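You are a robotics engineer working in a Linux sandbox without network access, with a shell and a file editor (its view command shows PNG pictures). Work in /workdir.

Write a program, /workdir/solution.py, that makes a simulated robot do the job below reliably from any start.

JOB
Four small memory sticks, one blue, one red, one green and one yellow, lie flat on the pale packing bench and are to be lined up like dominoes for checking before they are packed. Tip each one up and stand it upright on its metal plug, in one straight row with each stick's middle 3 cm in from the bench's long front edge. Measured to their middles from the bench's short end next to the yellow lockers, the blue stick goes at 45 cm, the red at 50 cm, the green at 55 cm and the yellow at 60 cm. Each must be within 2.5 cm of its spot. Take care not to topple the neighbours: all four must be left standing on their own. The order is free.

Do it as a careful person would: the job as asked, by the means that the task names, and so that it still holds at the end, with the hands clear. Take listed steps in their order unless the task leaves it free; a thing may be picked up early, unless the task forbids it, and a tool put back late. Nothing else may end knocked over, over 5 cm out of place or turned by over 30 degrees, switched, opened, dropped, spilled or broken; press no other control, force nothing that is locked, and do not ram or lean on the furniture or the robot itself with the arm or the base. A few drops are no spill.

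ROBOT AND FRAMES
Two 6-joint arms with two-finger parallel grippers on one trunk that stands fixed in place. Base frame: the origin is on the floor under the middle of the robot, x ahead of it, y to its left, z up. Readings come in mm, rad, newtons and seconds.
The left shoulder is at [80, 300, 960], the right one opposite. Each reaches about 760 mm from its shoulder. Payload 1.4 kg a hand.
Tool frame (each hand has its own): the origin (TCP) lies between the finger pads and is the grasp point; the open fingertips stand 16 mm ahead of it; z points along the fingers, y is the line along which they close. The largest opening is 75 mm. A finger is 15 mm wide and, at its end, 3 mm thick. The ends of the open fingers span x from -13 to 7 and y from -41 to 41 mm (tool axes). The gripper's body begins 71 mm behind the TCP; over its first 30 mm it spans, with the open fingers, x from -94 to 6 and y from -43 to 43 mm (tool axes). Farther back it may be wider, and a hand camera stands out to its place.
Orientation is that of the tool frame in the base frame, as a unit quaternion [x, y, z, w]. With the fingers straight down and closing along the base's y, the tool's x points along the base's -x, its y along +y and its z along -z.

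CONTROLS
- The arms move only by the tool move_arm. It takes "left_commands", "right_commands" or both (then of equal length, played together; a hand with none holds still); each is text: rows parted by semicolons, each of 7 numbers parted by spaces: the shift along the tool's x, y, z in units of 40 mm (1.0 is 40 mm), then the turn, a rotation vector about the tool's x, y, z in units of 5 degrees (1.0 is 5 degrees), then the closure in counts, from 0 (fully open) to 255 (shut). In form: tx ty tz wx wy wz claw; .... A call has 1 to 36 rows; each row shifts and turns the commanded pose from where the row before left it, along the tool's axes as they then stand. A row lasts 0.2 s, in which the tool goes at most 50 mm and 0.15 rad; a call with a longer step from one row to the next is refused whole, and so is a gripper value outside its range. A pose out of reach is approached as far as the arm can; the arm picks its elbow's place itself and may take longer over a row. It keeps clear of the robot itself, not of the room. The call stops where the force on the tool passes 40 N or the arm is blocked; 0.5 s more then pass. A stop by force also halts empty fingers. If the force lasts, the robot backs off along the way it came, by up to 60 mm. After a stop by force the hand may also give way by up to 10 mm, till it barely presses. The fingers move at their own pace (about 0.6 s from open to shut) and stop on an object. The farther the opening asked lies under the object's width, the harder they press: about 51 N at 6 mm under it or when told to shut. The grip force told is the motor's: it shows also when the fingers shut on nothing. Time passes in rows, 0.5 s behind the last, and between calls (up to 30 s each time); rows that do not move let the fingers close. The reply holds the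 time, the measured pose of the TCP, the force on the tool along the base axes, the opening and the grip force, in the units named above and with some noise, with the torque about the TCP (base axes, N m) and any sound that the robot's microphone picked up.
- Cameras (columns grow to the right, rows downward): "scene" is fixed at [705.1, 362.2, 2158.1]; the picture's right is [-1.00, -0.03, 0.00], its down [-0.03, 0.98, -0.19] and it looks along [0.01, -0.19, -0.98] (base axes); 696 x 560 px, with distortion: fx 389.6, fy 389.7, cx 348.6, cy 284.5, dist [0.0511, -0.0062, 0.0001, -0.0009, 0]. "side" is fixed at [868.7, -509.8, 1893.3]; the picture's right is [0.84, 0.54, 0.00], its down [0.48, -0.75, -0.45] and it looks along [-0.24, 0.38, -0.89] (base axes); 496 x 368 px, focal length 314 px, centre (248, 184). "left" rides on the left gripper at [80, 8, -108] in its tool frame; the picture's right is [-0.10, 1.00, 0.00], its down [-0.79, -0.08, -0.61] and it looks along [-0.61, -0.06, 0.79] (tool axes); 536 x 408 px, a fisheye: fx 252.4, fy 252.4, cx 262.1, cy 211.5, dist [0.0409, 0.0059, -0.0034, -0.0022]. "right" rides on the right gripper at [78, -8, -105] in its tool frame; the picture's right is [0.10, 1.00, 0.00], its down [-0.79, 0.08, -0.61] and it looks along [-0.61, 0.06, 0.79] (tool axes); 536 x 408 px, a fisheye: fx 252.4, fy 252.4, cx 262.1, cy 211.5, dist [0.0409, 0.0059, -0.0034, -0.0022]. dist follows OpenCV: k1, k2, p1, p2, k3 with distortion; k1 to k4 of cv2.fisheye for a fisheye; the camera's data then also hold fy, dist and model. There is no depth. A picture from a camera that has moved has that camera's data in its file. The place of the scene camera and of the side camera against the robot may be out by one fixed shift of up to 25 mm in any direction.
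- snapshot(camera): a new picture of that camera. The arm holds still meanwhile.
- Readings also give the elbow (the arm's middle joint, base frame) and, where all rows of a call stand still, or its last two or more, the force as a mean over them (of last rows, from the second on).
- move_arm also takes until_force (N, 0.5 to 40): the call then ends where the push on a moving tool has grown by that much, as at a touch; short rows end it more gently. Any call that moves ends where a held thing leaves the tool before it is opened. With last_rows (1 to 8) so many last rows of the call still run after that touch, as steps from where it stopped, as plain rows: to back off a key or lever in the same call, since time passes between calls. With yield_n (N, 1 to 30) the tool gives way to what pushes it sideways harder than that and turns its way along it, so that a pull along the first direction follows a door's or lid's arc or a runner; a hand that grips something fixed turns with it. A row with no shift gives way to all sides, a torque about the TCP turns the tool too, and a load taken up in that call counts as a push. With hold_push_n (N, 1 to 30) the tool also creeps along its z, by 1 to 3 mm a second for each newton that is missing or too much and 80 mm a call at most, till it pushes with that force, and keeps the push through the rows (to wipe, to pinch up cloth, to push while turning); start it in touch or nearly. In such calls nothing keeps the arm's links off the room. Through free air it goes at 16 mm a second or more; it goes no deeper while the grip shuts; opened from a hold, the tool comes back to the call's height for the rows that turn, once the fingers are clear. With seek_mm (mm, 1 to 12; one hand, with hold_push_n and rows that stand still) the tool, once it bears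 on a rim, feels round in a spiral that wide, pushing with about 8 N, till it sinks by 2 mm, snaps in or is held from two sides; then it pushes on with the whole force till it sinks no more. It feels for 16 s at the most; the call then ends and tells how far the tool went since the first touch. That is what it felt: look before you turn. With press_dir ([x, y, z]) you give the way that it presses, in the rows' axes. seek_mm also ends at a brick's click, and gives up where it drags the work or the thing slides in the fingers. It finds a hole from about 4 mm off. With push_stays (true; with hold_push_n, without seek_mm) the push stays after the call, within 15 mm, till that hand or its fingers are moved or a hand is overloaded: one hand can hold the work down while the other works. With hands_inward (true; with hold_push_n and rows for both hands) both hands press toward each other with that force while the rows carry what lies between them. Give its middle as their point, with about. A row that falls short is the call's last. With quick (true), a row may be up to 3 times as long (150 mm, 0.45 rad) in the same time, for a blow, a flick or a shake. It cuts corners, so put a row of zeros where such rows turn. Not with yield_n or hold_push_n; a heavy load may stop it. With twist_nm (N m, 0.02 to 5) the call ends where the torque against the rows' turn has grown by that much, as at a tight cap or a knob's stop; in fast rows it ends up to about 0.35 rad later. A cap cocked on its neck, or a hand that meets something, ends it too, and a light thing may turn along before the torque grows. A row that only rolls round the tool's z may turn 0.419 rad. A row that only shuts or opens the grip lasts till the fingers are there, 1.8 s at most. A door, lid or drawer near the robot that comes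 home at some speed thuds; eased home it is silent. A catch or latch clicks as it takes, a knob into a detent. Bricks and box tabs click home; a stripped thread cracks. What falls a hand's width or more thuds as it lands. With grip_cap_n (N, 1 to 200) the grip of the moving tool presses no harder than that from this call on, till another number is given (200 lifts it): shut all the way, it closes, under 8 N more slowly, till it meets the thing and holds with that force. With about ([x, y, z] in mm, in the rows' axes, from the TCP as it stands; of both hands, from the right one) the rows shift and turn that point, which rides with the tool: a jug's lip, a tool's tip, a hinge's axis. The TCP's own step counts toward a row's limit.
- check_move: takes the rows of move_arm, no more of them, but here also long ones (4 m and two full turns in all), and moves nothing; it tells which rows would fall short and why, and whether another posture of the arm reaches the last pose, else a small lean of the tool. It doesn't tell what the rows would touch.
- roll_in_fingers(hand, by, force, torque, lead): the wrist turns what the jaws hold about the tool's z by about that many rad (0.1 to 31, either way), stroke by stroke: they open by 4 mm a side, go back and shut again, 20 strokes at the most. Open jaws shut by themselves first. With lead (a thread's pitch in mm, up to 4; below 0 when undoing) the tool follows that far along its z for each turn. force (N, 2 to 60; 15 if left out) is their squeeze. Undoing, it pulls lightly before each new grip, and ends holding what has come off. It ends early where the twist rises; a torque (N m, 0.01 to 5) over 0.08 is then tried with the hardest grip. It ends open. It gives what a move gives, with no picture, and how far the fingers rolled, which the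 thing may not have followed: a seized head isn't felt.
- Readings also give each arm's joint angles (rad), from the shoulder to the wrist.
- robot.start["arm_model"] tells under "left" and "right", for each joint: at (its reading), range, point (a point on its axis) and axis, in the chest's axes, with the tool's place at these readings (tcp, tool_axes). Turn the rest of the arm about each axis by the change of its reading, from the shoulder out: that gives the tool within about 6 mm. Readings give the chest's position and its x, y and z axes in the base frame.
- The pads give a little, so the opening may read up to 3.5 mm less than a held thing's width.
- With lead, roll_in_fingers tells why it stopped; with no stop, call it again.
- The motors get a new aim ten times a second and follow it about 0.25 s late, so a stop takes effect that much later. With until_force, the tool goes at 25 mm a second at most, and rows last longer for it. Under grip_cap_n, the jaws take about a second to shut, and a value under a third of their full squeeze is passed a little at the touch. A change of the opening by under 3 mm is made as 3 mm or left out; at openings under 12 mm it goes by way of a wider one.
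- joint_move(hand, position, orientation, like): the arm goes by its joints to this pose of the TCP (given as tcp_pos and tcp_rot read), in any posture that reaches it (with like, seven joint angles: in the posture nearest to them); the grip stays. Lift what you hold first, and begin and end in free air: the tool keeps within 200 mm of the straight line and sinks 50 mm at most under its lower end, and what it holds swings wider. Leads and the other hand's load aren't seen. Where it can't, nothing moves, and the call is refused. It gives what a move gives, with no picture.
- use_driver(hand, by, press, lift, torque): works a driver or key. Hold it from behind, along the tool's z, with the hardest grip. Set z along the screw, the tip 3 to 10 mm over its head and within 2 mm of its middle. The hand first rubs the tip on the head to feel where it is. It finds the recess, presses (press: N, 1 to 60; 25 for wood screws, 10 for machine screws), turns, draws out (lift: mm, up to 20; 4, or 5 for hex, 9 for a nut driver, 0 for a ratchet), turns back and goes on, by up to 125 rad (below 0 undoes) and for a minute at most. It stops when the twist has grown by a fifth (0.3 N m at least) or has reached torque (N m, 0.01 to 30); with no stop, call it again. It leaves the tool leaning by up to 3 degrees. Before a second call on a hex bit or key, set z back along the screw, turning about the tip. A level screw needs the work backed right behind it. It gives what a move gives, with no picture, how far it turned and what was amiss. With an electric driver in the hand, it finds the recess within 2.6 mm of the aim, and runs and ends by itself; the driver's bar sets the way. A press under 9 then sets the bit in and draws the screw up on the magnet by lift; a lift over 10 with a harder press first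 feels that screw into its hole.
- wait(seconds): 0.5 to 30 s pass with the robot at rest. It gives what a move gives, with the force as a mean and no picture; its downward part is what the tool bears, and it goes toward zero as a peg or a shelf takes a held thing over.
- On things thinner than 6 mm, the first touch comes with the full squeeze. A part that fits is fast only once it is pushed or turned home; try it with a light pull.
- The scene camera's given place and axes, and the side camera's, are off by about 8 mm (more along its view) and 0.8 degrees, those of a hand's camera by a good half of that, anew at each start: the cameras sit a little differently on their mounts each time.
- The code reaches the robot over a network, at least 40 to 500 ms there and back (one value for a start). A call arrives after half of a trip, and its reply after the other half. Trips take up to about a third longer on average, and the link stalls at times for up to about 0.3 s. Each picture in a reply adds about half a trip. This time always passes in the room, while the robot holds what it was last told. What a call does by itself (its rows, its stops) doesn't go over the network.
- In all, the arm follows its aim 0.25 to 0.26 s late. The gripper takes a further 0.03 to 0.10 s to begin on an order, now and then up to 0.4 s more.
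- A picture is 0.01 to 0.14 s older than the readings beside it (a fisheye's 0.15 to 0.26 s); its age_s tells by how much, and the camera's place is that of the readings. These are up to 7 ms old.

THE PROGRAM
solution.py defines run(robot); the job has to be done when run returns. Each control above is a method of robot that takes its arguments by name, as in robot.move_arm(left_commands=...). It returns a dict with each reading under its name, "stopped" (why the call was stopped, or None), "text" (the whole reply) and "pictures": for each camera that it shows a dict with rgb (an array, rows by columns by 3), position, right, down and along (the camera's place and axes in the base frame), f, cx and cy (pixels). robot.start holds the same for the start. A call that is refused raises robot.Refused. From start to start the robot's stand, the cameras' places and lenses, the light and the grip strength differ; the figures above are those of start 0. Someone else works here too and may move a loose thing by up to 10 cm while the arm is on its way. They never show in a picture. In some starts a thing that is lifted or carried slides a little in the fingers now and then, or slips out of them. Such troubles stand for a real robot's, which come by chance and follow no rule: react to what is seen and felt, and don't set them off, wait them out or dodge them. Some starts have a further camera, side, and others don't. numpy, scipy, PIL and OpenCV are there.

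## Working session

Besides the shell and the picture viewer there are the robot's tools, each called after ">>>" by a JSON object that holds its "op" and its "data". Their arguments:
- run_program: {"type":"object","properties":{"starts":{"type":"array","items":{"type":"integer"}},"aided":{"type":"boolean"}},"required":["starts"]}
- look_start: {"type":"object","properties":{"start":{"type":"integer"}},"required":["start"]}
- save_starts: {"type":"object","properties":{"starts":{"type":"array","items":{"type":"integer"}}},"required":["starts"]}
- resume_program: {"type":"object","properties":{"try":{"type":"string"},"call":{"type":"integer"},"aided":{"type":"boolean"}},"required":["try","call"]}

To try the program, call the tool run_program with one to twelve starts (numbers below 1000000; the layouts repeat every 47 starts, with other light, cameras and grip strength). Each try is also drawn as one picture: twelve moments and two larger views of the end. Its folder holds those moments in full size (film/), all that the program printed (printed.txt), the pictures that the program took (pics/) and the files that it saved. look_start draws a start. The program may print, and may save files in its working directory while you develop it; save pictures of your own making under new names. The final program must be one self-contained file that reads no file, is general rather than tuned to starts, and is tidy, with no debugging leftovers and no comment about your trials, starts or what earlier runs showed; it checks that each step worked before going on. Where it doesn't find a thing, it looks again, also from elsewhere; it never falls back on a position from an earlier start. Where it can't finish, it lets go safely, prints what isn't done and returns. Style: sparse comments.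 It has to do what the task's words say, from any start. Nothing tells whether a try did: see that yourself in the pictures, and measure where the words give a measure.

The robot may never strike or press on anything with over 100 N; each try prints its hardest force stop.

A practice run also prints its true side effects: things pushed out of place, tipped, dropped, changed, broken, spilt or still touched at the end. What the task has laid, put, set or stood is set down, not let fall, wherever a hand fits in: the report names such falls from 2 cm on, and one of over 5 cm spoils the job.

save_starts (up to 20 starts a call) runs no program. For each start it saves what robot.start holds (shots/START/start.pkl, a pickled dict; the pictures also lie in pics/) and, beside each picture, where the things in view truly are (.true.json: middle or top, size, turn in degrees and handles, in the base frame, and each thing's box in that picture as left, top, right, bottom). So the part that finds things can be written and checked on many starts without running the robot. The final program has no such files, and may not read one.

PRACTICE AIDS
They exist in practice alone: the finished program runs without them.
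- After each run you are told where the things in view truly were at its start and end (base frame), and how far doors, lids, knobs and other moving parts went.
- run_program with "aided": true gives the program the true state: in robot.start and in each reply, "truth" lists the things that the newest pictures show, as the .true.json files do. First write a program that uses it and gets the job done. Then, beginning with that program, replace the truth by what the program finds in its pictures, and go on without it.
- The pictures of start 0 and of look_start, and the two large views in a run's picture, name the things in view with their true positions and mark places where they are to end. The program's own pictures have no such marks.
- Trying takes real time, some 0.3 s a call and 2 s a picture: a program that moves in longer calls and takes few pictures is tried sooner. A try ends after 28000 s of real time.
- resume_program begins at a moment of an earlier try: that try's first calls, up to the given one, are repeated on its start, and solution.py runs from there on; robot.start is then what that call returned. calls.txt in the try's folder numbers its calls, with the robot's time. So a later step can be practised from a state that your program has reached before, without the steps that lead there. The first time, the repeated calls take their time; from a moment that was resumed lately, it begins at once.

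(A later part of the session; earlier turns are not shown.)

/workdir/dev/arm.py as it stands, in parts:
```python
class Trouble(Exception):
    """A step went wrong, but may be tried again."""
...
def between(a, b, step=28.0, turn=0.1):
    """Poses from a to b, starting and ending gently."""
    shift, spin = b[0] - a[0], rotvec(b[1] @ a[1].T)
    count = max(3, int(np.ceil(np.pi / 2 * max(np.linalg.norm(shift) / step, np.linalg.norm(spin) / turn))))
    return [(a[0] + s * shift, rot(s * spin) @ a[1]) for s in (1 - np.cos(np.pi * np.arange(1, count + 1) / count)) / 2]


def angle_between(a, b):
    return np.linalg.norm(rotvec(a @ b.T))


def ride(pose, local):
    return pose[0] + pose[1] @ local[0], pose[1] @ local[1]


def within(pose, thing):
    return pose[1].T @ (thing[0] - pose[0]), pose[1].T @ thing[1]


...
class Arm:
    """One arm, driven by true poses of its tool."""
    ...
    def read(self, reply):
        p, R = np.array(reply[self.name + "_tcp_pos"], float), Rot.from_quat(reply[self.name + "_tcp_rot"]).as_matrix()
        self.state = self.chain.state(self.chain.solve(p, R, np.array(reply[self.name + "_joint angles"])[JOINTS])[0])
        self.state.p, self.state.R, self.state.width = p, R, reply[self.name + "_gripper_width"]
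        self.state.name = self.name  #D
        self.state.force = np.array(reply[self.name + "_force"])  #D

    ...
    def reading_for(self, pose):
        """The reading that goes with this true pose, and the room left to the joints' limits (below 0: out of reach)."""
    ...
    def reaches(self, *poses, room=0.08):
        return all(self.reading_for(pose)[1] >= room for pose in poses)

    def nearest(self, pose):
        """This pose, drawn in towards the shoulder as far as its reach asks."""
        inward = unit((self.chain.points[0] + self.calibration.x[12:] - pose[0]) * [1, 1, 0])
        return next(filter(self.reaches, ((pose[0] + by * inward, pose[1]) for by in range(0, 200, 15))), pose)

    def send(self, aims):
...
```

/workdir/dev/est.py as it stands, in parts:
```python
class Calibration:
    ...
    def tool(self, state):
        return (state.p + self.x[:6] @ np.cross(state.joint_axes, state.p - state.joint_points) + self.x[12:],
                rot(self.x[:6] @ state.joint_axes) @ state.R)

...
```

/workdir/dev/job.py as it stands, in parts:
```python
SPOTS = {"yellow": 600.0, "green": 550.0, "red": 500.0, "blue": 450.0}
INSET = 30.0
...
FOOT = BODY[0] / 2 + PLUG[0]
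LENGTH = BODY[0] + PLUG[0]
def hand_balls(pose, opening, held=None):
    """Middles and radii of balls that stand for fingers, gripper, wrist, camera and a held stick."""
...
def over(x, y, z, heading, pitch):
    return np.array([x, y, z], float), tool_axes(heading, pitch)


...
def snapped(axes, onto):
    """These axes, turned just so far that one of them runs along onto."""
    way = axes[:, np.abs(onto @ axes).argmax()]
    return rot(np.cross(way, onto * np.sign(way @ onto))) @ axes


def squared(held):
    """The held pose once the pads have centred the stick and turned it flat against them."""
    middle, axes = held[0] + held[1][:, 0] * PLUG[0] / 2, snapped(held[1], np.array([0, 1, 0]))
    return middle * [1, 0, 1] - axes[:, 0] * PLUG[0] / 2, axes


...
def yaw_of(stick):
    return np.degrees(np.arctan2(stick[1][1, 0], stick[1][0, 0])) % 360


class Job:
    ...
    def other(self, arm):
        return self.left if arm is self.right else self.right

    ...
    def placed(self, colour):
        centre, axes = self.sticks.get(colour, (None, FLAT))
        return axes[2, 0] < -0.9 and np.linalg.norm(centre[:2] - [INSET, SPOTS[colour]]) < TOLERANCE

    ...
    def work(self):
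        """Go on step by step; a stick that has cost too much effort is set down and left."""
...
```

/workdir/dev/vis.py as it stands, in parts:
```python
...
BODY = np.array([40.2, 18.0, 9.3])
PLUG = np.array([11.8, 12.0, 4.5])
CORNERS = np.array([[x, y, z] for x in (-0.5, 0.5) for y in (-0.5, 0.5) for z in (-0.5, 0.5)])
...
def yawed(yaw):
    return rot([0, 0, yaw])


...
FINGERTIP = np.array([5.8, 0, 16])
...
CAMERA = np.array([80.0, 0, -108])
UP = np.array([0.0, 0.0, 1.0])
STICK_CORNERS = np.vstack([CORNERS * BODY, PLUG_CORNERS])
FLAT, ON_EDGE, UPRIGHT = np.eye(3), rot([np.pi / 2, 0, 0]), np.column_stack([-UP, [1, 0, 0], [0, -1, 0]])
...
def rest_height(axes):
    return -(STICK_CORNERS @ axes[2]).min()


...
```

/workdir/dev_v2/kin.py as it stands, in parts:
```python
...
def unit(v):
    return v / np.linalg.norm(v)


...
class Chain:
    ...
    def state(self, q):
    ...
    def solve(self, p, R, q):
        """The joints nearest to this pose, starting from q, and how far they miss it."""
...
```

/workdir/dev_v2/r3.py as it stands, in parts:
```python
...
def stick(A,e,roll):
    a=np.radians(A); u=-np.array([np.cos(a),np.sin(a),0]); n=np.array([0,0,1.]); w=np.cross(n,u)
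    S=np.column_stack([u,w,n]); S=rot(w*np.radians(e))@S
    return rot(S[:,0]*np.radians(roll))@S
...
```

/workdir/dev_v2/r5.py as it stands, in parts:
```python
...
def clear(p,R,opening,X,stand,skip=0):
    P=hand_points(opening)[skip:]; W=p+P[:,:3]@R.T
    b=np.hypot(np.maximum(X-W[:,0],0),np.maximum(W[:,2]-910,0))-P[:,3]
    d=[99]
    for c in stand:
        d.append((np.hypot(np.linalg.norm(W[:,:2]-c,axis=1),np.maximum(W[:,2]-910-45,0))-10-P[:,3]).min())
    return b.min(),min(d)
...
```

View /workdir/m1.png

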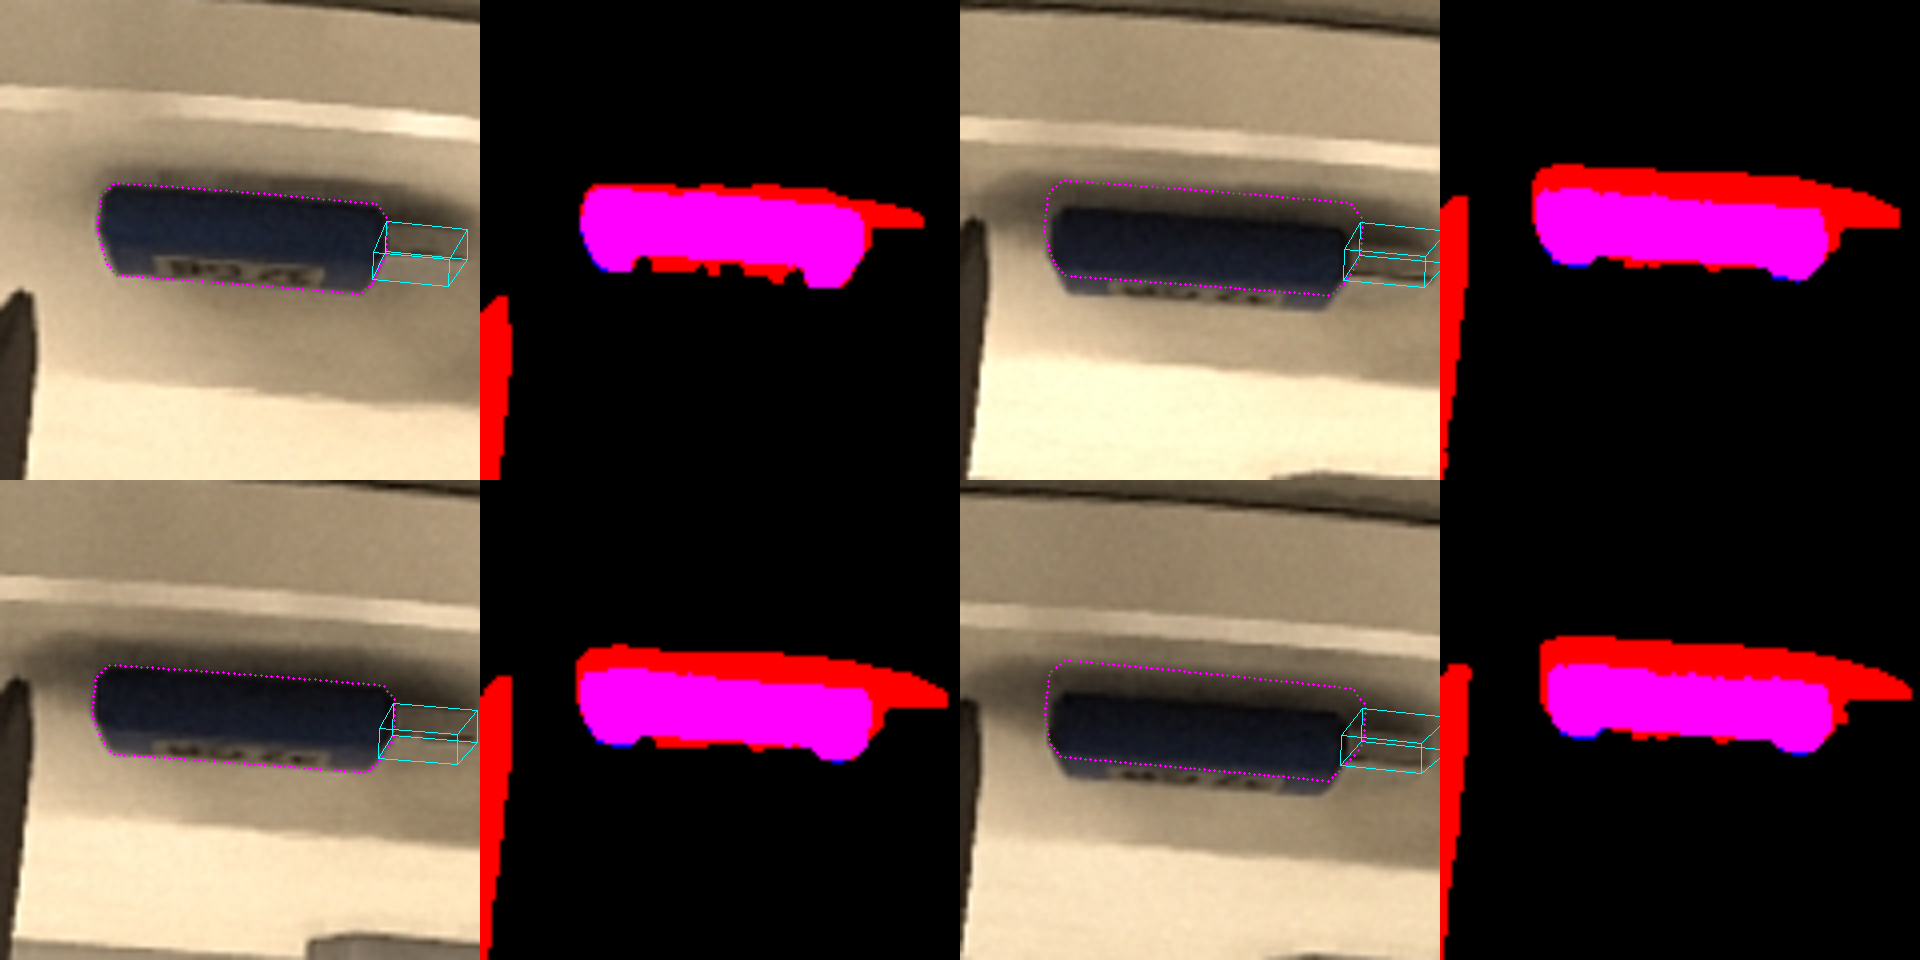

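```bash
cd /workdir/dev; nproc; free -g | head -2; cp -r /workdir/dev /tmp/x 2>/dev/null; mkdir -p ../dev_v3; cp *.py *.sh ../dev_v3/; rm -rf /tmp/x; cat > sim.py <<'E'
import os
os.environ['OMP_NUM_THREADS']=os.environ['OPENBLAS_NUM_THREADS']='1'
import pickle,sys,time,traceback
for f in ('kin.py','vis.py','est.py','arm.py','job.py'): exec(open('/workdir/dev/'+f).read())
cv2.setNumThreads(1)
np.set_printoptions(precision=1,suppress=True,linewidth=200)
LOG=[]
def note(*a): LOG.append(' '.join(map(str,a)))
def keep(v): pass
def keep_fit(*a): pass
def mishap(*a): pass
_print=print
def print(*a): LOG.append('PRINT '+' '.join(map(str,a)))
START=pickle.load(open('/workdir/shots/0/start.pkl','rb'))
CORNER={'A':(480,-400),'B':(530,-350),'C':(480,-350)}
W=SimpleNamespace()
def gap_to(at,r,stick):
    o=np.abs((at-stick[0])@stick[1]-[PLUG[0]/2,0,0])-[LENGTH/2,*BODY[1:]/2]
    return (np.linalg.norm(np.maximum(o,0),axis=1)+np.minimum(o.max(1),0)-r).min()
def settle(st):
    c,a=st; up=a[2]
    if up[0]<-0.99: a=snapped(a,UP)
    else:
        x=unit(a[:,0]*[1,1,0]); yaw=np.arctan2(x[1],x[0])
        a=yawed(yaw)@(ON_EDGE if abs(up[1])>np.cos(np.radians(28)) else FLAT)
    return np.array([c[0],c[1],rest_height(a)]),a
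def fake_send(self,aims):
    q=self.state.q; W.calls+=1
    for p,R in aims:
        q,miss=self.chain.solve(p,R,q)
        s=self.chain.state(q); s.width=self.state.width
        pose=self.calibration.tool(s); 
        held=W.held.get(self.name)
        if held:
            st=ride(pose,held[1]); low=(st[0]+STICK_CORNERS@st[1].T)[:,2].min()
            if low<0 and len(W.held)==1:
                s.p=s.p-low*UP; pose=self.calibration.tool(s)
            if len(W.held)==1 or self.name=='left': W.sticks[held[0]]=ride(pose,held[1])
        at,r=hand_balls(pose,max(s.width,self.opening) if not held else s.width,held and held[1])
        for c,st in W.sticks.items():
            if c not in [h[0] for h in W.held.values()]:
                g=gap_to(at,r,st)
                if g<-0.5 and c!=W.loose: W.touch.append((self.name,c,round(g,1),len(LOG)))
        at,r=hand_balls(pose,s.width)
        z=np.where(at[:,0]>0,at[:,2]-r,np.hypot(at[:,0],np.maximum(at[:,2],0))-r).min()
        if z<-3: W.touch.append((self.name,'bench',round(z,1),len(LOG)))
        o=W.job.other(self); b,rb=hand_balls(o.pose,o.state.width); g=(cdist(at,b)-r[:,None]-rb).min()
        if g<0: W.touch.append((self.name,'hand',round(g,1),len(LOG)))
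    self.state=s; self.aim=aims[-1]; W.loose=None if self.opening>20 and len(aims)>2 else W.loose
    if self.opening>1:
        h=W.held.pop(self.name,None); s.width=self.opening
        if h and not W.held:
            st=W.sticks[h[0]]; W.sticks[h[0]]=settle(st); W.loose=h[0]
            if (st[0]+STICK_CORNERS@st[1].T)[:,2].min()>6: W.touch.append(('drop',h[0]))
    elif self.name not in W.held:
        s.width=0
        for c,st in W.sticks.items():
            loc=within(pose,st)
            if np.linalg.norm(loc[0]-FINGERTIP)<22:
                k=np.abs(loc[1][1]).argmax(); s.width=[LENGTH,*BODY[1:]][k]-1.2; W.held[self.name]=(c,squared(loc))
Arm.send=fake_send
def fake_follow(self,readings,step):
    q=self.state.q; aims=[]
    for a,b in zip([(self.state.p,self.state.R)]+readings,readings):
        for reading in between(a,b,step):
            q,miss=self.chain.solve(*reading,q)
            if miss>10: raise Trouble(f"the {self.name} arm cannot reach there")
            aims.append(reading)
    self.send(aims)
Arm.follow=fake_follow
Arm.read_real=Arm.read
Arm.read=lambda self,reply: reply and self.read_real(reply)
class Cal:
    def __getattr__(s,n): return lambda *a,**k: True
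def fake_look(self,arm,doubt=20):
    W.calls+=1
    pos=ride(arm.pose,(CAMERA,np.eye(3)))[0]; along=np.array([-0.61,0,0.79]); right=np.array([0,1.,0])
    axes=arm.pose[1]@np.column_stack([right,np.cross(along,right),along])
    return SimpleNamespace(pos=pos,axes=axes,pose=(pos,axes),calibration=Cal(),rims=[True,True],arm=arm)
def visible(view,colour,least=0.8):
    if colour not in W.sticks: return False
    st=W.sticks[colour]; pts=st[0]+(CORNERS*BODY*0.8)@st[1].T; loc=(pts-view.pos)@view.axes
    ang=np.arctan2(np.hypot(loc[:,0],loc[:,1]),loc[:,2]); px=loc[:,:2]/np.hypot(loc[:,0],loc[:,1])[:,None]*ang[:,None]*260
    if ang.max()>1.0 or np.abs(px[:,1]).max()>195 or np.linalg.norm(loc[0])>450: return False
    ok=np.ones(8,bool)
    if least>0.5: ok&=~((px[:,1]>-15)&(np.abs(px[:,0])<150)&(np.linalg.norm(loc[0])>170))
    for c,o in W.sticks.items():
        if c!=colour:
            for i,p in enumerate(pts):
                if gap_to(view.pos+np.linspace(0,1,120)[:,None]*(p-view.pos),0,o)<0: ok[i]=False
    return ok.mean()>=least
def fake_resting(self,view,colours):
    found={}
    for c in colours:
        if c not in [h[0] for h in W.held.values()] and visible(view,c):
            self.sticks[c]=W.sticks[c]; found[c]=1; note('  rests',c,W.sticks[c][0],np.abs(W.sticks[c][1][2]).argmax(),'%.0f'%yaw_of(W.sticks[c]))
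    return found
def fake_near(self,view,colour,exp,*a,**k):
    st=W.sticks[colour]
    if not visible(view,colour,0.4) or np.linalg.norm(st[0]-exp[0])>25: return None
    best=min(([1,1,1],[1,-1,-1]),key=lambda f:angle_between(st[1]*f,exp[1]))
    return (st[0],st[1]*best) if angle_between(st[1]*best,exp[1])<0.5 else None
def covering_poses(view,colour,c,a,reach,turns):
    if np.linalg.norm(W.sticks[colour][0]-c)<reach and visible(view,colour,0.4): yield c,a
Job.look,Job.spot_resting,Job.spot_near=fake_look,fake_resting,fake_near
ORDER=list(SPOTS)
def scenario(seed):
    rng=np.random.default_rng(seed); lay='ABC'[seed%3]; k=int(rng.integers(4)); colour=ORDER[k]
    where=['row','row','meet','source'][int(rng.integers(4))]
    sticks={c:(np.array([INSET+rng.normal()*2,SPOTS[c]+rng.normal()*2,FOOT]),UPRIGHT) for c in ORDER[:k]}
    sticks.update({c:(np.array([59.7,101+50*(3-i),4.65]),yawed(np.radians(200))) for i,c in enumerate(ORDER) if i>k})
    while True:
        if where=='row': p=[rng.uniform(12,110),SPOTS[colour]+rng.uniform(-60,50)]
        elif where=='meet': p=[rng.uniform(15,130),rng.uniform(230,440)]
        else: p=[rng.uniform(15,160),rng.uniform(40,300)]
        rest=[FLAT,ON_EDGE,UPRIGHT][rng.choice(3,p=[.6,.33,.07])]
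        st=np.array([*p,rest_height(rest)]),yawed(rng.uniform(0,2*np.pi) if rest is not UPRIGHT else rng.normal()*.3)@rest
        pts=st[0]+(np.array(list(itertools.product(np.linspace(-20,32,9),(-9,0,9),(-4.6,4.6)))))@st[1].T
        if all(gap_to(pts,0,o)>2 for o in sticks.values()): break
    return lay,colour,where,sticks,st
def one(seed,verbose=False):
    LOG.clear(); t=time.time()
    lay,colour,where,sticks,st=scenario(seed)
    robot=SimpleNamespace(start=START,wait=lambda **k:None)
    job=W.job=Job(robot); W.sticks=dict(sticks); W.sticks[colour]=st; W.held={}; W.touch=[]; W.calls=0; W.loose=None
    for arm,place in ((job.left,(-30,450,120,-35,35)),(job.right,(20,200,100,20,55))):
        arm.calibration.x[12:]=-np.array([*CORNER[lay],910.]); arm.calibration.use_point=lambda *a:None
        r=arm.reading_for(arm.nearest(over(*place)))[0]; q=arm.chain.solve(*r,arm.chain.at)[0]; arm.state=arm.chain.state(q); arm.state.width=arm.opening=35; arm.state.force=0
    job.bench_known=True; job.sticks=dict(sticks); job.last_seen[colour]=st[0]
    class Done(Exception): pass
    bring=job.bring
    def b(c):
        if c!=colour and job.placed(colour): raise Done
        if job.right.colour==colour and job.right.held[1][2,0]<-0.2 and not os.environ.get('FULL'): W.short=True; raise Done
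        return bring(c)
    job.bring=b; W.short=False
    try: job.work()
    except Done: pass
    except Exception: LOG.append('PRINT '+traceback.format_exc()[-300:])
    ok=W.short or job.placed(colour)
    prints=[l[6:] for l in LOG if l.startswith('PRINT')]
    if verbose: _print('\n'.join(l for l in LOG if ' go ' not in l or verbose>1))
    touch={}
    for x in W.touch: touch[x[:2]]=min(touch.get(x[:2],x[2:]),x[2:])
    return ok,f"{seed} {lay} {colour} {where} {st[0][:2]} {['up','edge','flat'][np.abs(st[1][2]).argmax()]} yaw {yaw_of(st) if abs(st[1][2,0])<.5 else 0:.0f} ok={ok} calls={W.calls} relays={sum('relay' in l for l in LOG)} t={time.time()-t:.0f} {touch} {sorted(set(prints))}",bool(touch)
if __name__=='__main__':
    if sys.argv[1]=='v': _print(one(int(sys.argv[2]),1+(len(sys.argv)>3))[1])
    else:
        from multiprocessing import Pool
        seeds=range(int(sys.argv[1]),int(sys.argv[2])) if len(sys.argv)==3 else list(map(int,sys.argv[2:]))
        res=[]
        with Pool(os.cpu_count()) as p:
            for r in p.imap(one,seeds): res.append(r); _print(r[1],flush=True)
        _print('ok',sum(r[0] for r in res),'of',len(res),'touch',sum(r[2] for r in res))
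E
sed -i 's/self.state=s; self.aim=aims\[-1\];/self.state=s; s.force=0; self.aim=aims[-1];/' sim.py
timeout 550 python sim.py 0 24
```

```text
2
               total        used        free      shared  buff/cache   available
Mem:               3           0           3           0           0           3
0 A blue meet [ 98.9 344.2] up yaw 0 ok=True calls=37 relays=0 t=1 {} []
1 B green meet [124.1 295.5] flat yaw 298 ok=False calls=555 relays=1 t=9 {} []
2 C blue row [ 17.4 420.2] edge yaw 202 ok=False calls=84 relays=0 t=2 {('right', 'blue'): (np.float64(-3.2), 9)} []
3 A blue row [ 27.7 470.8] flat yaw 141 ok=False calls=196 relays=1 t=3 {} []
4 B red source [ 69.6 248.5] flat yaw 314 ok=False calls=375 relays=1 t=7 {} []
5 C red source [ 70.6 146.2] flat yaw 18 ok=False calls=387 relays=2 t=6 {} []
6 A green meet [ 58.1 437.4] edge yaw 243 ok=False calls=482 relays=0 t=9 {('right', 'green'): (np.float64(-3.2), 10)} []
7 B blue meet [109.4 397.4] flat yaw 109 ok=False calls=24 relays=0 t=1 {} ['the blue stick lies out of reach']
8 C red row [ 50.3 488.2] flat yaw 39 ok=False calls=390 relays=2 t=7 {} []
9 A green source [127.7 226.2] edge yaw 310 ok=False calls=383 relays=0 t=5 {} ['the green stick lies out of reach']
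10 B blue source [137.1 150.6] up yaw 0 ok=False calls=24 relays=0 t=0 {} ['the blue stick stands out of reach']
11 C yellow row [ 60.9 606.2] flat yaw 53 ok=False calls=747 relays=2 t=10 {} []
12 A red row [ 34.6 513.7] flat yaw 323 ok=False calls=376 relays=1 t=5 {} []
13 B blue source [ 15.4 276.7] up yaw 0 ok=False calls=24 relays=0 t=0 {} ['the blue stick stands out of reach']
14 C yellow source [ 94.5 238.2] edge yaw 168 ok=False calls=620 relays=0 t=9 {('right', 'yellow'): (np.float64(-3.2), 10)} []
15 A blue meet [ 54.7 326. ] up yaw 0 ok=True calls=37 relays=0 t=1 {} []
16 B red meet [ 17.5 413.7] edge yaw 16 ok=False calls=264 relays=0 t=5 {('right', 'red'): (np.float64(-3.2), 9)} []
17 C red source [ 70.9 151.3] edge yaw 265 ok=False calls=203 relays=0 t=3 {} ['the red stick lies out of reach']
18 A blue row [ 68.5 442.3] flat yaw 113 ok=False calls=196 relays=1 t=4 {} []
19 B red row [ 82.4 525.9] flat yaw 112 ok=False calls=203 relays=0 t=3 {} ['the red stick lies out of reach']
20 C blue row [108.7 466.3] flat yaw 230 ok=False calls=222 relays=0 t=5 {} []
21 A green source [ 27.9 204. ] up yaw 0 ok=False calls=383 relays=0 t=5 {} ['the green stick stands out of reach']
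22 B blue row [ 94.  395.7] flat yaw 219 ok=False calls=183 relays=0 t=3 {} []
23 C yellow meet [ 88.8 257. ] flat yaw 235 ok=False calls=720 relays=0 t=9 {} []
ok 2 of 24 touch 4
```

```bash
cd /workdir/dev; python sim.py v 23 | head -30
```

```text
== yellow ['yellow', 'green', 'red', 'blue']
  travel right way 0 needed 15
  rests yellow [ 88.8 257.    4.7] 2 235
  rests green [ 59.7 201.    4.7] 2 200
  rests red [ 59.7 151.    4.7] 2 200
  rests blue [ 59.7 101.    4.7] 2 200
== yellow ['yellow', 'green', 'red', 'blue']
  travel right way 0 needed 15
  rests yellow [ 88.8 257.    4.7] 2 235
  grasp off [-26.5   0.  -42.4]
  rests yellow [ 88.8 257.    4.7] 2 235
  grasp off [ -0.   0. -14.]
== yellow ['yellow', 'green', 'red', 'blue']
  travel right way 0 needed 15
  rests yellow [ 88.8 257.    4.7] 2 235
  rests green [ 59.7 201.    4.7] 2 200
  rests red [ 59.7 151.    4.7] 2 200
  rests blue [ 59.7 101.    4.7] 2 200
== yellow ['yellow', 'green', 'red', 'blue']
  travel right way 0 needed 15
  rests yellow [ 88.8 257.    4.7] 2 235
  grasp off [-26.5   0.  -42.4]
  rests yellow [ 88.8 257.    4.7] 2 235
  grasp off [ -0.   0. -14.]
== yellow ['yellow', 'green', 'red', 'blue']
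  travel right way 0 needed 15
  rests yellow [ 88.8 257.    4.7] 2 235
  rests green [ 59.7 201.    4.7] 2 200
  rests red [ 59.7 151.    4.7] 2 200
  rests blue [ 59.7 101.    4.7] 2 200Exception ignored on flushing sys.stdout:
BrokenPipeError: [Errno 32] Broken pipe
```

```bash
cd /workdir/dev; sed -i 's/(np.linalg.norm(loc\[0\])>170)/(np.linalg.norm(loc.mean(0))>200)/' sim.py; timeout 550 python sim.py 0 60
```

```text
0 A blue meet [ 98.9 344.2] up yaw 0 ok=True calls=37 relays=0 t=1 {} []
1 B green meet [124.1 295.5] flat yaw 298 ok=True calls=31 relays=1 t=1 {} []
2 C blue row [ 17.4 420.2] edge yaw 202 ok=False calls=84 relays=0 t=2 {('right', 'blue'): (np.float64(-3.2), 9)} []
3 A blue row [ 27.7 470.8] flat yaw 141 ok=True calls=32 relays=1 t=1 {} []
4 B red source [ 69.6 248.5] flat yaw 314 ok=True calls=31 relays=1 t=1 {} []
5 C red source [ 70.6 146.2] flat yaw 18 ok=True calls=52 relays=2 t=2 {} []
6 A green meet [ 58.1 437.4] edge yaw 243 ok=False calls=206 relays=0 t=7 {('right', 'green'): (np.float64(-3.2), 10)} []
7 B blue meet [109.4 397.4] flat yaw 109 ok=False calls=24 relays=0 t=1 {} ['the blue stick lies out of reach']
8 C red row [ 50.3 488.2] flat yaw 39 ok=True calls=55 relays=2 t=2 {} []
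9 A green source [127.7 226.2] edge yaw 310 ok=False calls=110 relays=0 t=2 {} ['the green stick lies out of reach']
10 B blue source [137.1 150.6] up yaw 0 ok=False calls=24 relays=0 t=0 {} ['the blue stick stands out of reach']
11 C yellow row [ 60.9 606.2] flat yaw 53 ok=True calls=55 relays=2 t=2 {} []
12 A red row [ 34.6 513.7] flat yaw 323 ok=True calls=32 relays=1 t=1 {} []
13 B blue source [ 15.4 276.7] up yaw 0 ok=False calls=24 relays=0 t=0 {} ['the blue stick stands out of reach']
14 C yellow source [ 94.5 238.2] edge yaw 168 ok=False calls=209 relays=0 t=5 {('right', 'yellow'): (np.float64(-3.2), 10)} []
15 A blue meet [ 54.7 326. ] up yaw 0 ok=True calls=37 relays=0 t=1 {} []
16 B red meet [ 17.5 413.7] edge yaw 16 ok=False calls=126 relays=0 t=4 {('right', 'red'): (np.float64(-3.2), 9)} []
17 C red source [ 70.9 151.3] edge yaw 265 ok=False calls=68 relays=0 t=1 {} ['the red stick lies out of reach']
18 A blue row [ 68.5 442.3] flat yaw 113 ok=True calls=32 relays=1 t=1 {} []
19 B red row [ 82.4 525.9] flat yaw 112 ok=False calls=68 relays=0 t=2 {} ['the red stick lies out of reach']
20 C blue row [108.7 466.3] flat yaw 230 ok=True calls=11 relays=0 t=0 {} []
21 A green source [ 27.9 204. ] up yaw 0 ok=False calls=110 relays=0 t=2 {} ['the green stick stands out of reach']
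22 B blue row [ 94.  395.7] flat yaw 219 ok=True calls=10 relays=0 t=0 {} []
23 C yellow meet [ 88.8 257. ] flat yaw 235 ok=True calls=10 relays=0 t=0 {} []
24 A green row [ 61.6 552.1] flat yaw 315 ok=True calls=32 relays=1 t=1 {} []
25 B red row [ 89.  456.1] flat yaw 215 ok=True calls=32 relays=1 t=1 {} []
26 C blue row [ 28.6 451. ] flat yaw 182 ok=True calls=11 relays=0 t=0 {} []
27 A yellow meet [ 51.1 255.5] flat yaw 335 ok=True calls=31 relays=1 t=1 {} []
28 B red source [ 62.8 267.8] up yaw 0 ok=False calls=68 relays=0 t=1 {} ['the red stick stands out of reach']
29 C blue row [ 49.3 392.6] flat yaw 284 ok=True calls=33 relays=1 t=1 {} []
30 A yellow row [ 54.1 550.2] flat yaw 282 ok=False calls=70 relays=3 t=2 {} ['the left hand has no clear way', 'the right arm cannot reach there']
31 B red source [20.8 53.3] flat yaw 352 ok=True calls=52 relays=2 t=2 {} []
32 C blue row [ 77.8 481.3] flat yaw 114 ok=False calls=29 relays=0 t=1 {} ['the blue stick lies out of reach']
33 A blue row [ 65.2 412.2] flat yaw 87 ok=True calls=32 relays=1 t=1 {} []
34 B yellow row [ 97.5 566.7] edge yaw 174 ok=False calls=209 relays=0 t=7 {('left', 'yellow'): (np.float64(-3.2), 7)} []
35 C yellow row [ 56.9 642.9] up yaw 0 ok=True calls=33 relays=0 t=1 {} []
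36 A green row [ 51.5 565.1] flat yaw 193 ok=False calls=187 relays=20 t=10 {} []
37 B yellow meet [ 91.1 244.5] edge yaw 115 ok=False calls=60 relays=0 t=1 {} ['the left arm cannot reach there', 'the yellow stick lies out of reach']
38 C yellow row [ 36.5 619.2] edge yaw 336 ok=False calls=209 relays=0 t=7 {('left', 'yellow'): (np.float64(-3.2), 7)} []
39 A blue meet [ 41.4 427.5] edge yaw 275 ok=False calls=24 relays=0 t=1 {} ['the blue stick lies out of reach']
40 B red meet [121.1 329.9] flat yaw 217 ok=True calls=10 relays=0 t=0 {} []
41 C red source [ 65.7 173. ] edge yaw 122 ok=False calls=68 relays=0 t=2 {} ['the red stick lies out of reach']
42 A yellow source [ 78.6 263.2] edge yaw 34 ok=False calls=209 relays=0 t=7 {('right', 'yellow'): (np.float64(-3.2), 10)} []
43 B red meet [ 40.8 387.9] flat yaw 151 ok=True calls=32 relays=1 t=1 {} []
44 C red row [ 96.  457.9] flat yaw 244 ok=True calls=11 relays=0 t=0 {} []
45 A blue meet [ 83.4 315.8] edge yaw 226 ok=False calls=84 relays=0 t=3 {('right', 'blue'): (np.float64(-3.2), 7)} []
46 B red source [ 27.3 203.6] edge yaw 184 ok=False calls=125 relays=0 t=3 {('right', 'red'): (np.float64(-3.2), 8)} []
47 C yellow meet [101.7 327.7] flat yaw 348 ok=True calls=32 relays=1 t=1 {} []
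48 A yellow row [ 70.4 596.5] edge yaw 235 ok=False calls=209 relays=0 t=8 {('left', 'yellow'): (np.float64(-3.2), 7)} []
49 B yellow row [ 70.1 583.1] edge yaw 236 ok=False calls=62 relays=0 t=1 {} ['the left arm cannot reach there', 'the right arm cannot reach there', 'the yellow stick lies out of reach']
50 C blue source [ 95.6 144.6] flat yaw 355 ok=True calls=52 relays=2 t=2 {} []
51 A green source [ 47.3 244.4] flat yaw 290 ok=True calls=31 relays=1 t=1 {} []
52 B blue meet [ 16.8 281.2] up yaw 0 ok=True calls=37 relays=0 t=1 {} []
53 C blue row [ 79.8 499.8] edge yaw 105 ok=False calls=24 relays=0 t=1 {} ['the blue stick lies out of reach']
54 A green row [ 68.6 499.5] flat yaw 240 ok=True calls=11 relays=0 t=0 {} []
55 B blue source [152.3  57.6] flat yaw 122 ok=True calls=55 relays=2 t=2 {} []
56 C green meet [ 98.3 344.3] flat yaw 218 ok=True calls=10 relays=0 t=0 {} []
57 A yellow meet [ 68.9 406.7] flat yaw 142 ok=True calls=31 relays=1 t=1 {} []
58 B red row [ 25.8 473.6] flat yaw 190 ok=True calls=11 relays=0 t=0 {} []
59 C blue meet [126.9 251.8] up yaw 0 ok=False calls=24 relays=0 t=0 {} ['the blue stick stands out of reach']
ok 33 of 60 touch 10
```

```bash
cd /workdir/dev; cat > t30.py <<'E'
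from sim import *
import sim
robot=SimpleNamespace(start=START)
job=Job(robot)
sim._print(job.right.chain.low,job.right.chain.high)
for lay in 'AB':
  for arm,ps in ((job.right,[(60,150),(120,150),(60,330),(40,450),(100,450),(40,550)]),(job.left,[(60,250),(60,380),(40,550),(100,550)])):
    arm.calibration.x[12:]=-np.array([*CORNER[lay],910.])
    for p in ps:
        s=''
        for h in range(-120,121,15):
            ok=[pi for pi in range(20,91,5) if arm.reaches(over(*p,15,h,pi),room=0.05)]
            s+=f' {h}:{min(ok)}-{max(ok)}' if ok else ''
        sim._print(lay,arm.name,p,s)
E
python t30.py
```

```text
[-2.6 -1.5  0.2 -1.5  0.1 -2. ] [3.  2.  3.  1.5 3.1 2. ]
A right (60, 150)  -105:90-90 -75:40-65 -60:20-75 -45:20-80 -30:20-80 -15:20-80 0:20-80 15:20-80 30:20-80 45:20-80 60:20-75 75:20-75 120:90-90
A right (120, 150)  -60:20-50 -45:20-60 -30:20-65 -15:20-65 0:20-65 15:20-65 30:20-65 45:20-60 60:20-55 75:20-40
A right (60, 330)  -45:20-45 -30:20-60 -15:20-65 0:20-65 15:20-70 30:20-70 45:20-65 60:20-65 75:20-65 90:20-55
A right (40, 450)  -30:20-20 -15:20-45 0:20-55 15:20-55 30:20-60 45:20-60 60:20-55 75:20-55 90:20-45 105:20-20
A right (100, 450)  -15:20-30 0:20-40 15:20-45 30:20-45 45:20-45 60:20-45 75:20-40 90:20-25
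A right (40, 550)  0:20-30 15:20-40 30:20-40 45:20-45 60:20-40 75:20-40 90:20-30
A left (60, 250)  -90:20-25 -75:20-35 -60:20-40 -45:20-40 -30:20-40 -15:20-35 0:20-25
A left (60, 380)  -90:20-40 -75:20-50 -60:20-55 -45:20-60 -30:20-60 -15:20-55 0:20-55 15:20-50 30:20-30
A left (40, 550)  -90:20-75 -75:20-75 -60:20-80 -45:20-80 -30:20-80 -15:20-80 0:20-80 15:20-80 30:20-75 45:20-75 60:25-70
A left (100, 550)  -75:20-55 -60:20-60 -45:20-65 -30:20-65 -15:20-65 0:20-65 15:20-65 30:20-60 45:20-55
B right (60, 150)  -60:20-40 -45:20-60 -30:20-65 -15:20-65 0:20-65 15:20-65 30:20-65 45:20-65 60:20-60 75:20-50
B right (120, 150)  -45:20-35 -30:20-45 -15:20-50 0:20-55 15:20-55 30:20-50 45:20-50 60:20-40 75:20-20
B right (60, 330)  -30:20-30 -15:20-45 0:20-50 15:20-55 30:20-55 45:20-50 60:20-50 75:20-40 90:20-25
B right (40, 450)  -15:20-20 0:20-35 15:20-40 30:20-40 45:20-40 60:20-40 75:20-35 90:20-20
B right (100, 450)  0:20-20 15:20-25 30:20-30 45:20-30 60:20-25
B right (40, 550)  30:20-25 45:20-25 60:20-25
B left (60, 250)  -75:20-30 -60:20-35 -45:20-40 -30:20-40 -15:20-35 0:20-30
B left (60, 380)  -90:20-25 -75:20-45 -60:20-50 -45:20-55 -30:20-55 -15:20-55 0:20-50 15:20-45 30:20-35
B left (40, 550)  -75:20-60 -60:20-65 -45:20-70 -30:20-70 -15:20-70 0:20-70 15:20-70 30:20-70 45:20-65 60:20-55
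B left (100, 550)  -75:20-30 -60:20-45 -45:20-55 -30:20-55 -15:20-60 0:20-55 15:20-55 30:20-50 45:20-45
```

```bash
cd /workdir/dev; python sim.py v 36 2>&1| head -30; python sim.py v 30 1 2>&1| head -40
```

```text
== green ['green', 'red', 'blue']
  travel left way 0 needed 15
  rests green [ 51.5 565.1   4.7] 2 193
== green ['green', 'red', 'blue']
  relay left 3 [ 75.  380.    4.7] 230.0
  travel left way 0 needed 15
== green ['green', 'red', 'blue']
  travel left way 0 needed 15
  rests green [ 51.5 565.1   4.7] 2 193
== green ['green', 'red', 'blue']
  relay left 3 [ 75.  380.    4.7] 230.0
  travel left way 0 needed 15
== green ['green', 'red', 'blue']
  travel left way 0 needed 15
  rests green [ 51.5 565.1   4.7] 2 193
== green ['green', 'red', 'blue']
  relay left 3 [ 75.  380.    4.7] 230.0
  travel left way 0 needed 15
== green ['green', 'red', 'blue']
  travel left way 0 needed 15
  rests green [ 51.5 565.1   4.7] 2 193
== green ['green', 'red', 'blue']
  relay left 3 [ 75.  380.    4.7] 230.0
  travel left way 0 needed 15
== green ['green', 'red', 'blue']
  travel left way 0 needed 15
  rests green [ 51.5 565.1   4.7] 2 193
== green ['green', 'red', 'blue']
  relay left 3 [ 75.  380.    4.7] 230.0
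  travel left way 0 needed 15
== yellow ['yellow', 'green', 'red', 'blue']
  travel left way 0 needed 15
   left go [ 20. 480. 120.] miss [-0.  0. -0.] [-0. -0. -0.] tries -1
  rests yellow [ 54.1 550.2   4.7] 2 282
  rests green [ 59.7 201.    4.7] 2 200
  rests red [ 59.7 151.    4.7] 2 200
== yellow ['yellow', 'green', 'red', 'blue']
  relay left 3 [ 75.  380.    4.7] 230.0
  travel left way 0 needed 15
   left go [ 22.9 537.6  60.2] miss [-0.  0.  0.] [ 0. -0. -0.] tries -1
  rests yellow [ 54.1 550.2   4.7] 2 282
  grasp off [  0.   26.5 -42.4]
   left go [ 48.8 543.   31.8] miss [-0.  0. -0.] [-0. -0.  0.] tries 0
  rests yellow [ 54.1 550.2   4.7] 2 282
  grasp off [  0.   0. -14.]
   left go [ 48.8 543.   17.8] miss [-0.  0.  0.] [0. 0. 0.] tries 0
  rests yellow [ 54.1 550.2   4.7] 2 282
  grasp off [ 0.  0. -0.]
  width 50.8 held [ 1.4  5.9 14.6]
   left go [ 48.8 543.1  39.8] miss [-0.  0. -0.] [-0. -0. -0.] tries -1
PRINT the left hand has no clear way
TROUBLE the left hand has no clear way
== yellow ['yellow', 'green', 'red', 'blue']
   right go [-83.3 100.7  24.3] miss [-0. -0. -0.] [ 0. -0.  0.] tries -1
== yellow ['yellow', 'green', 'red', 'blue']
   left go [ 48.8 543.1  24.8] miss [-0.  0.  0.] [0. 0. 0.] tries -1
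   left go [ 48.8 543.1  22.8] miss [ 0. -0.  0.] [0. 0. 0.] tries -1
   down [ 54.  550.2   9.7] behind 0.0 0
   left go [ 48.8 543.1  20.8] miss [-0. -0.  0.] [0. 0. 0.] tries -1
   down [ 54.  550.2   7.7] behind 0.0 0
   left go [ 48.8 543.1  18.8] miss [-0. -0.  0.] [0. 0. 0.] tries -1
   down [ 54.  550.2   5.7] behind 0.0 0
   left go [ 48.8 543.1  17.8] miss [-0. -0.  1.] [0. 0. 0.] tries -1
   down [ 54.  550.2   4.7] behind 1.0 0
   left go [ 48.8 543.1  17.8] miss [-0.  0.  3.] [0. 0. 0.] tries -1
   down [ 54.  550.2   4.7] behind 3.0 0
   left go [ 48.8 543.1  17.8] miss [-0.  0.  5.] [0. 0. 0.] tries -1
   down [ 54.  550.2   4.7] behind 5.0 0
   left go [ 48.8 543.1  17.8] miss [ 0. -0.  1.] [0. 0. 0.] tries -1
   left go [ 28.  538.7  51.7] miss [-0.  0. -0.] [-0. -0. -0.] tries -1
```

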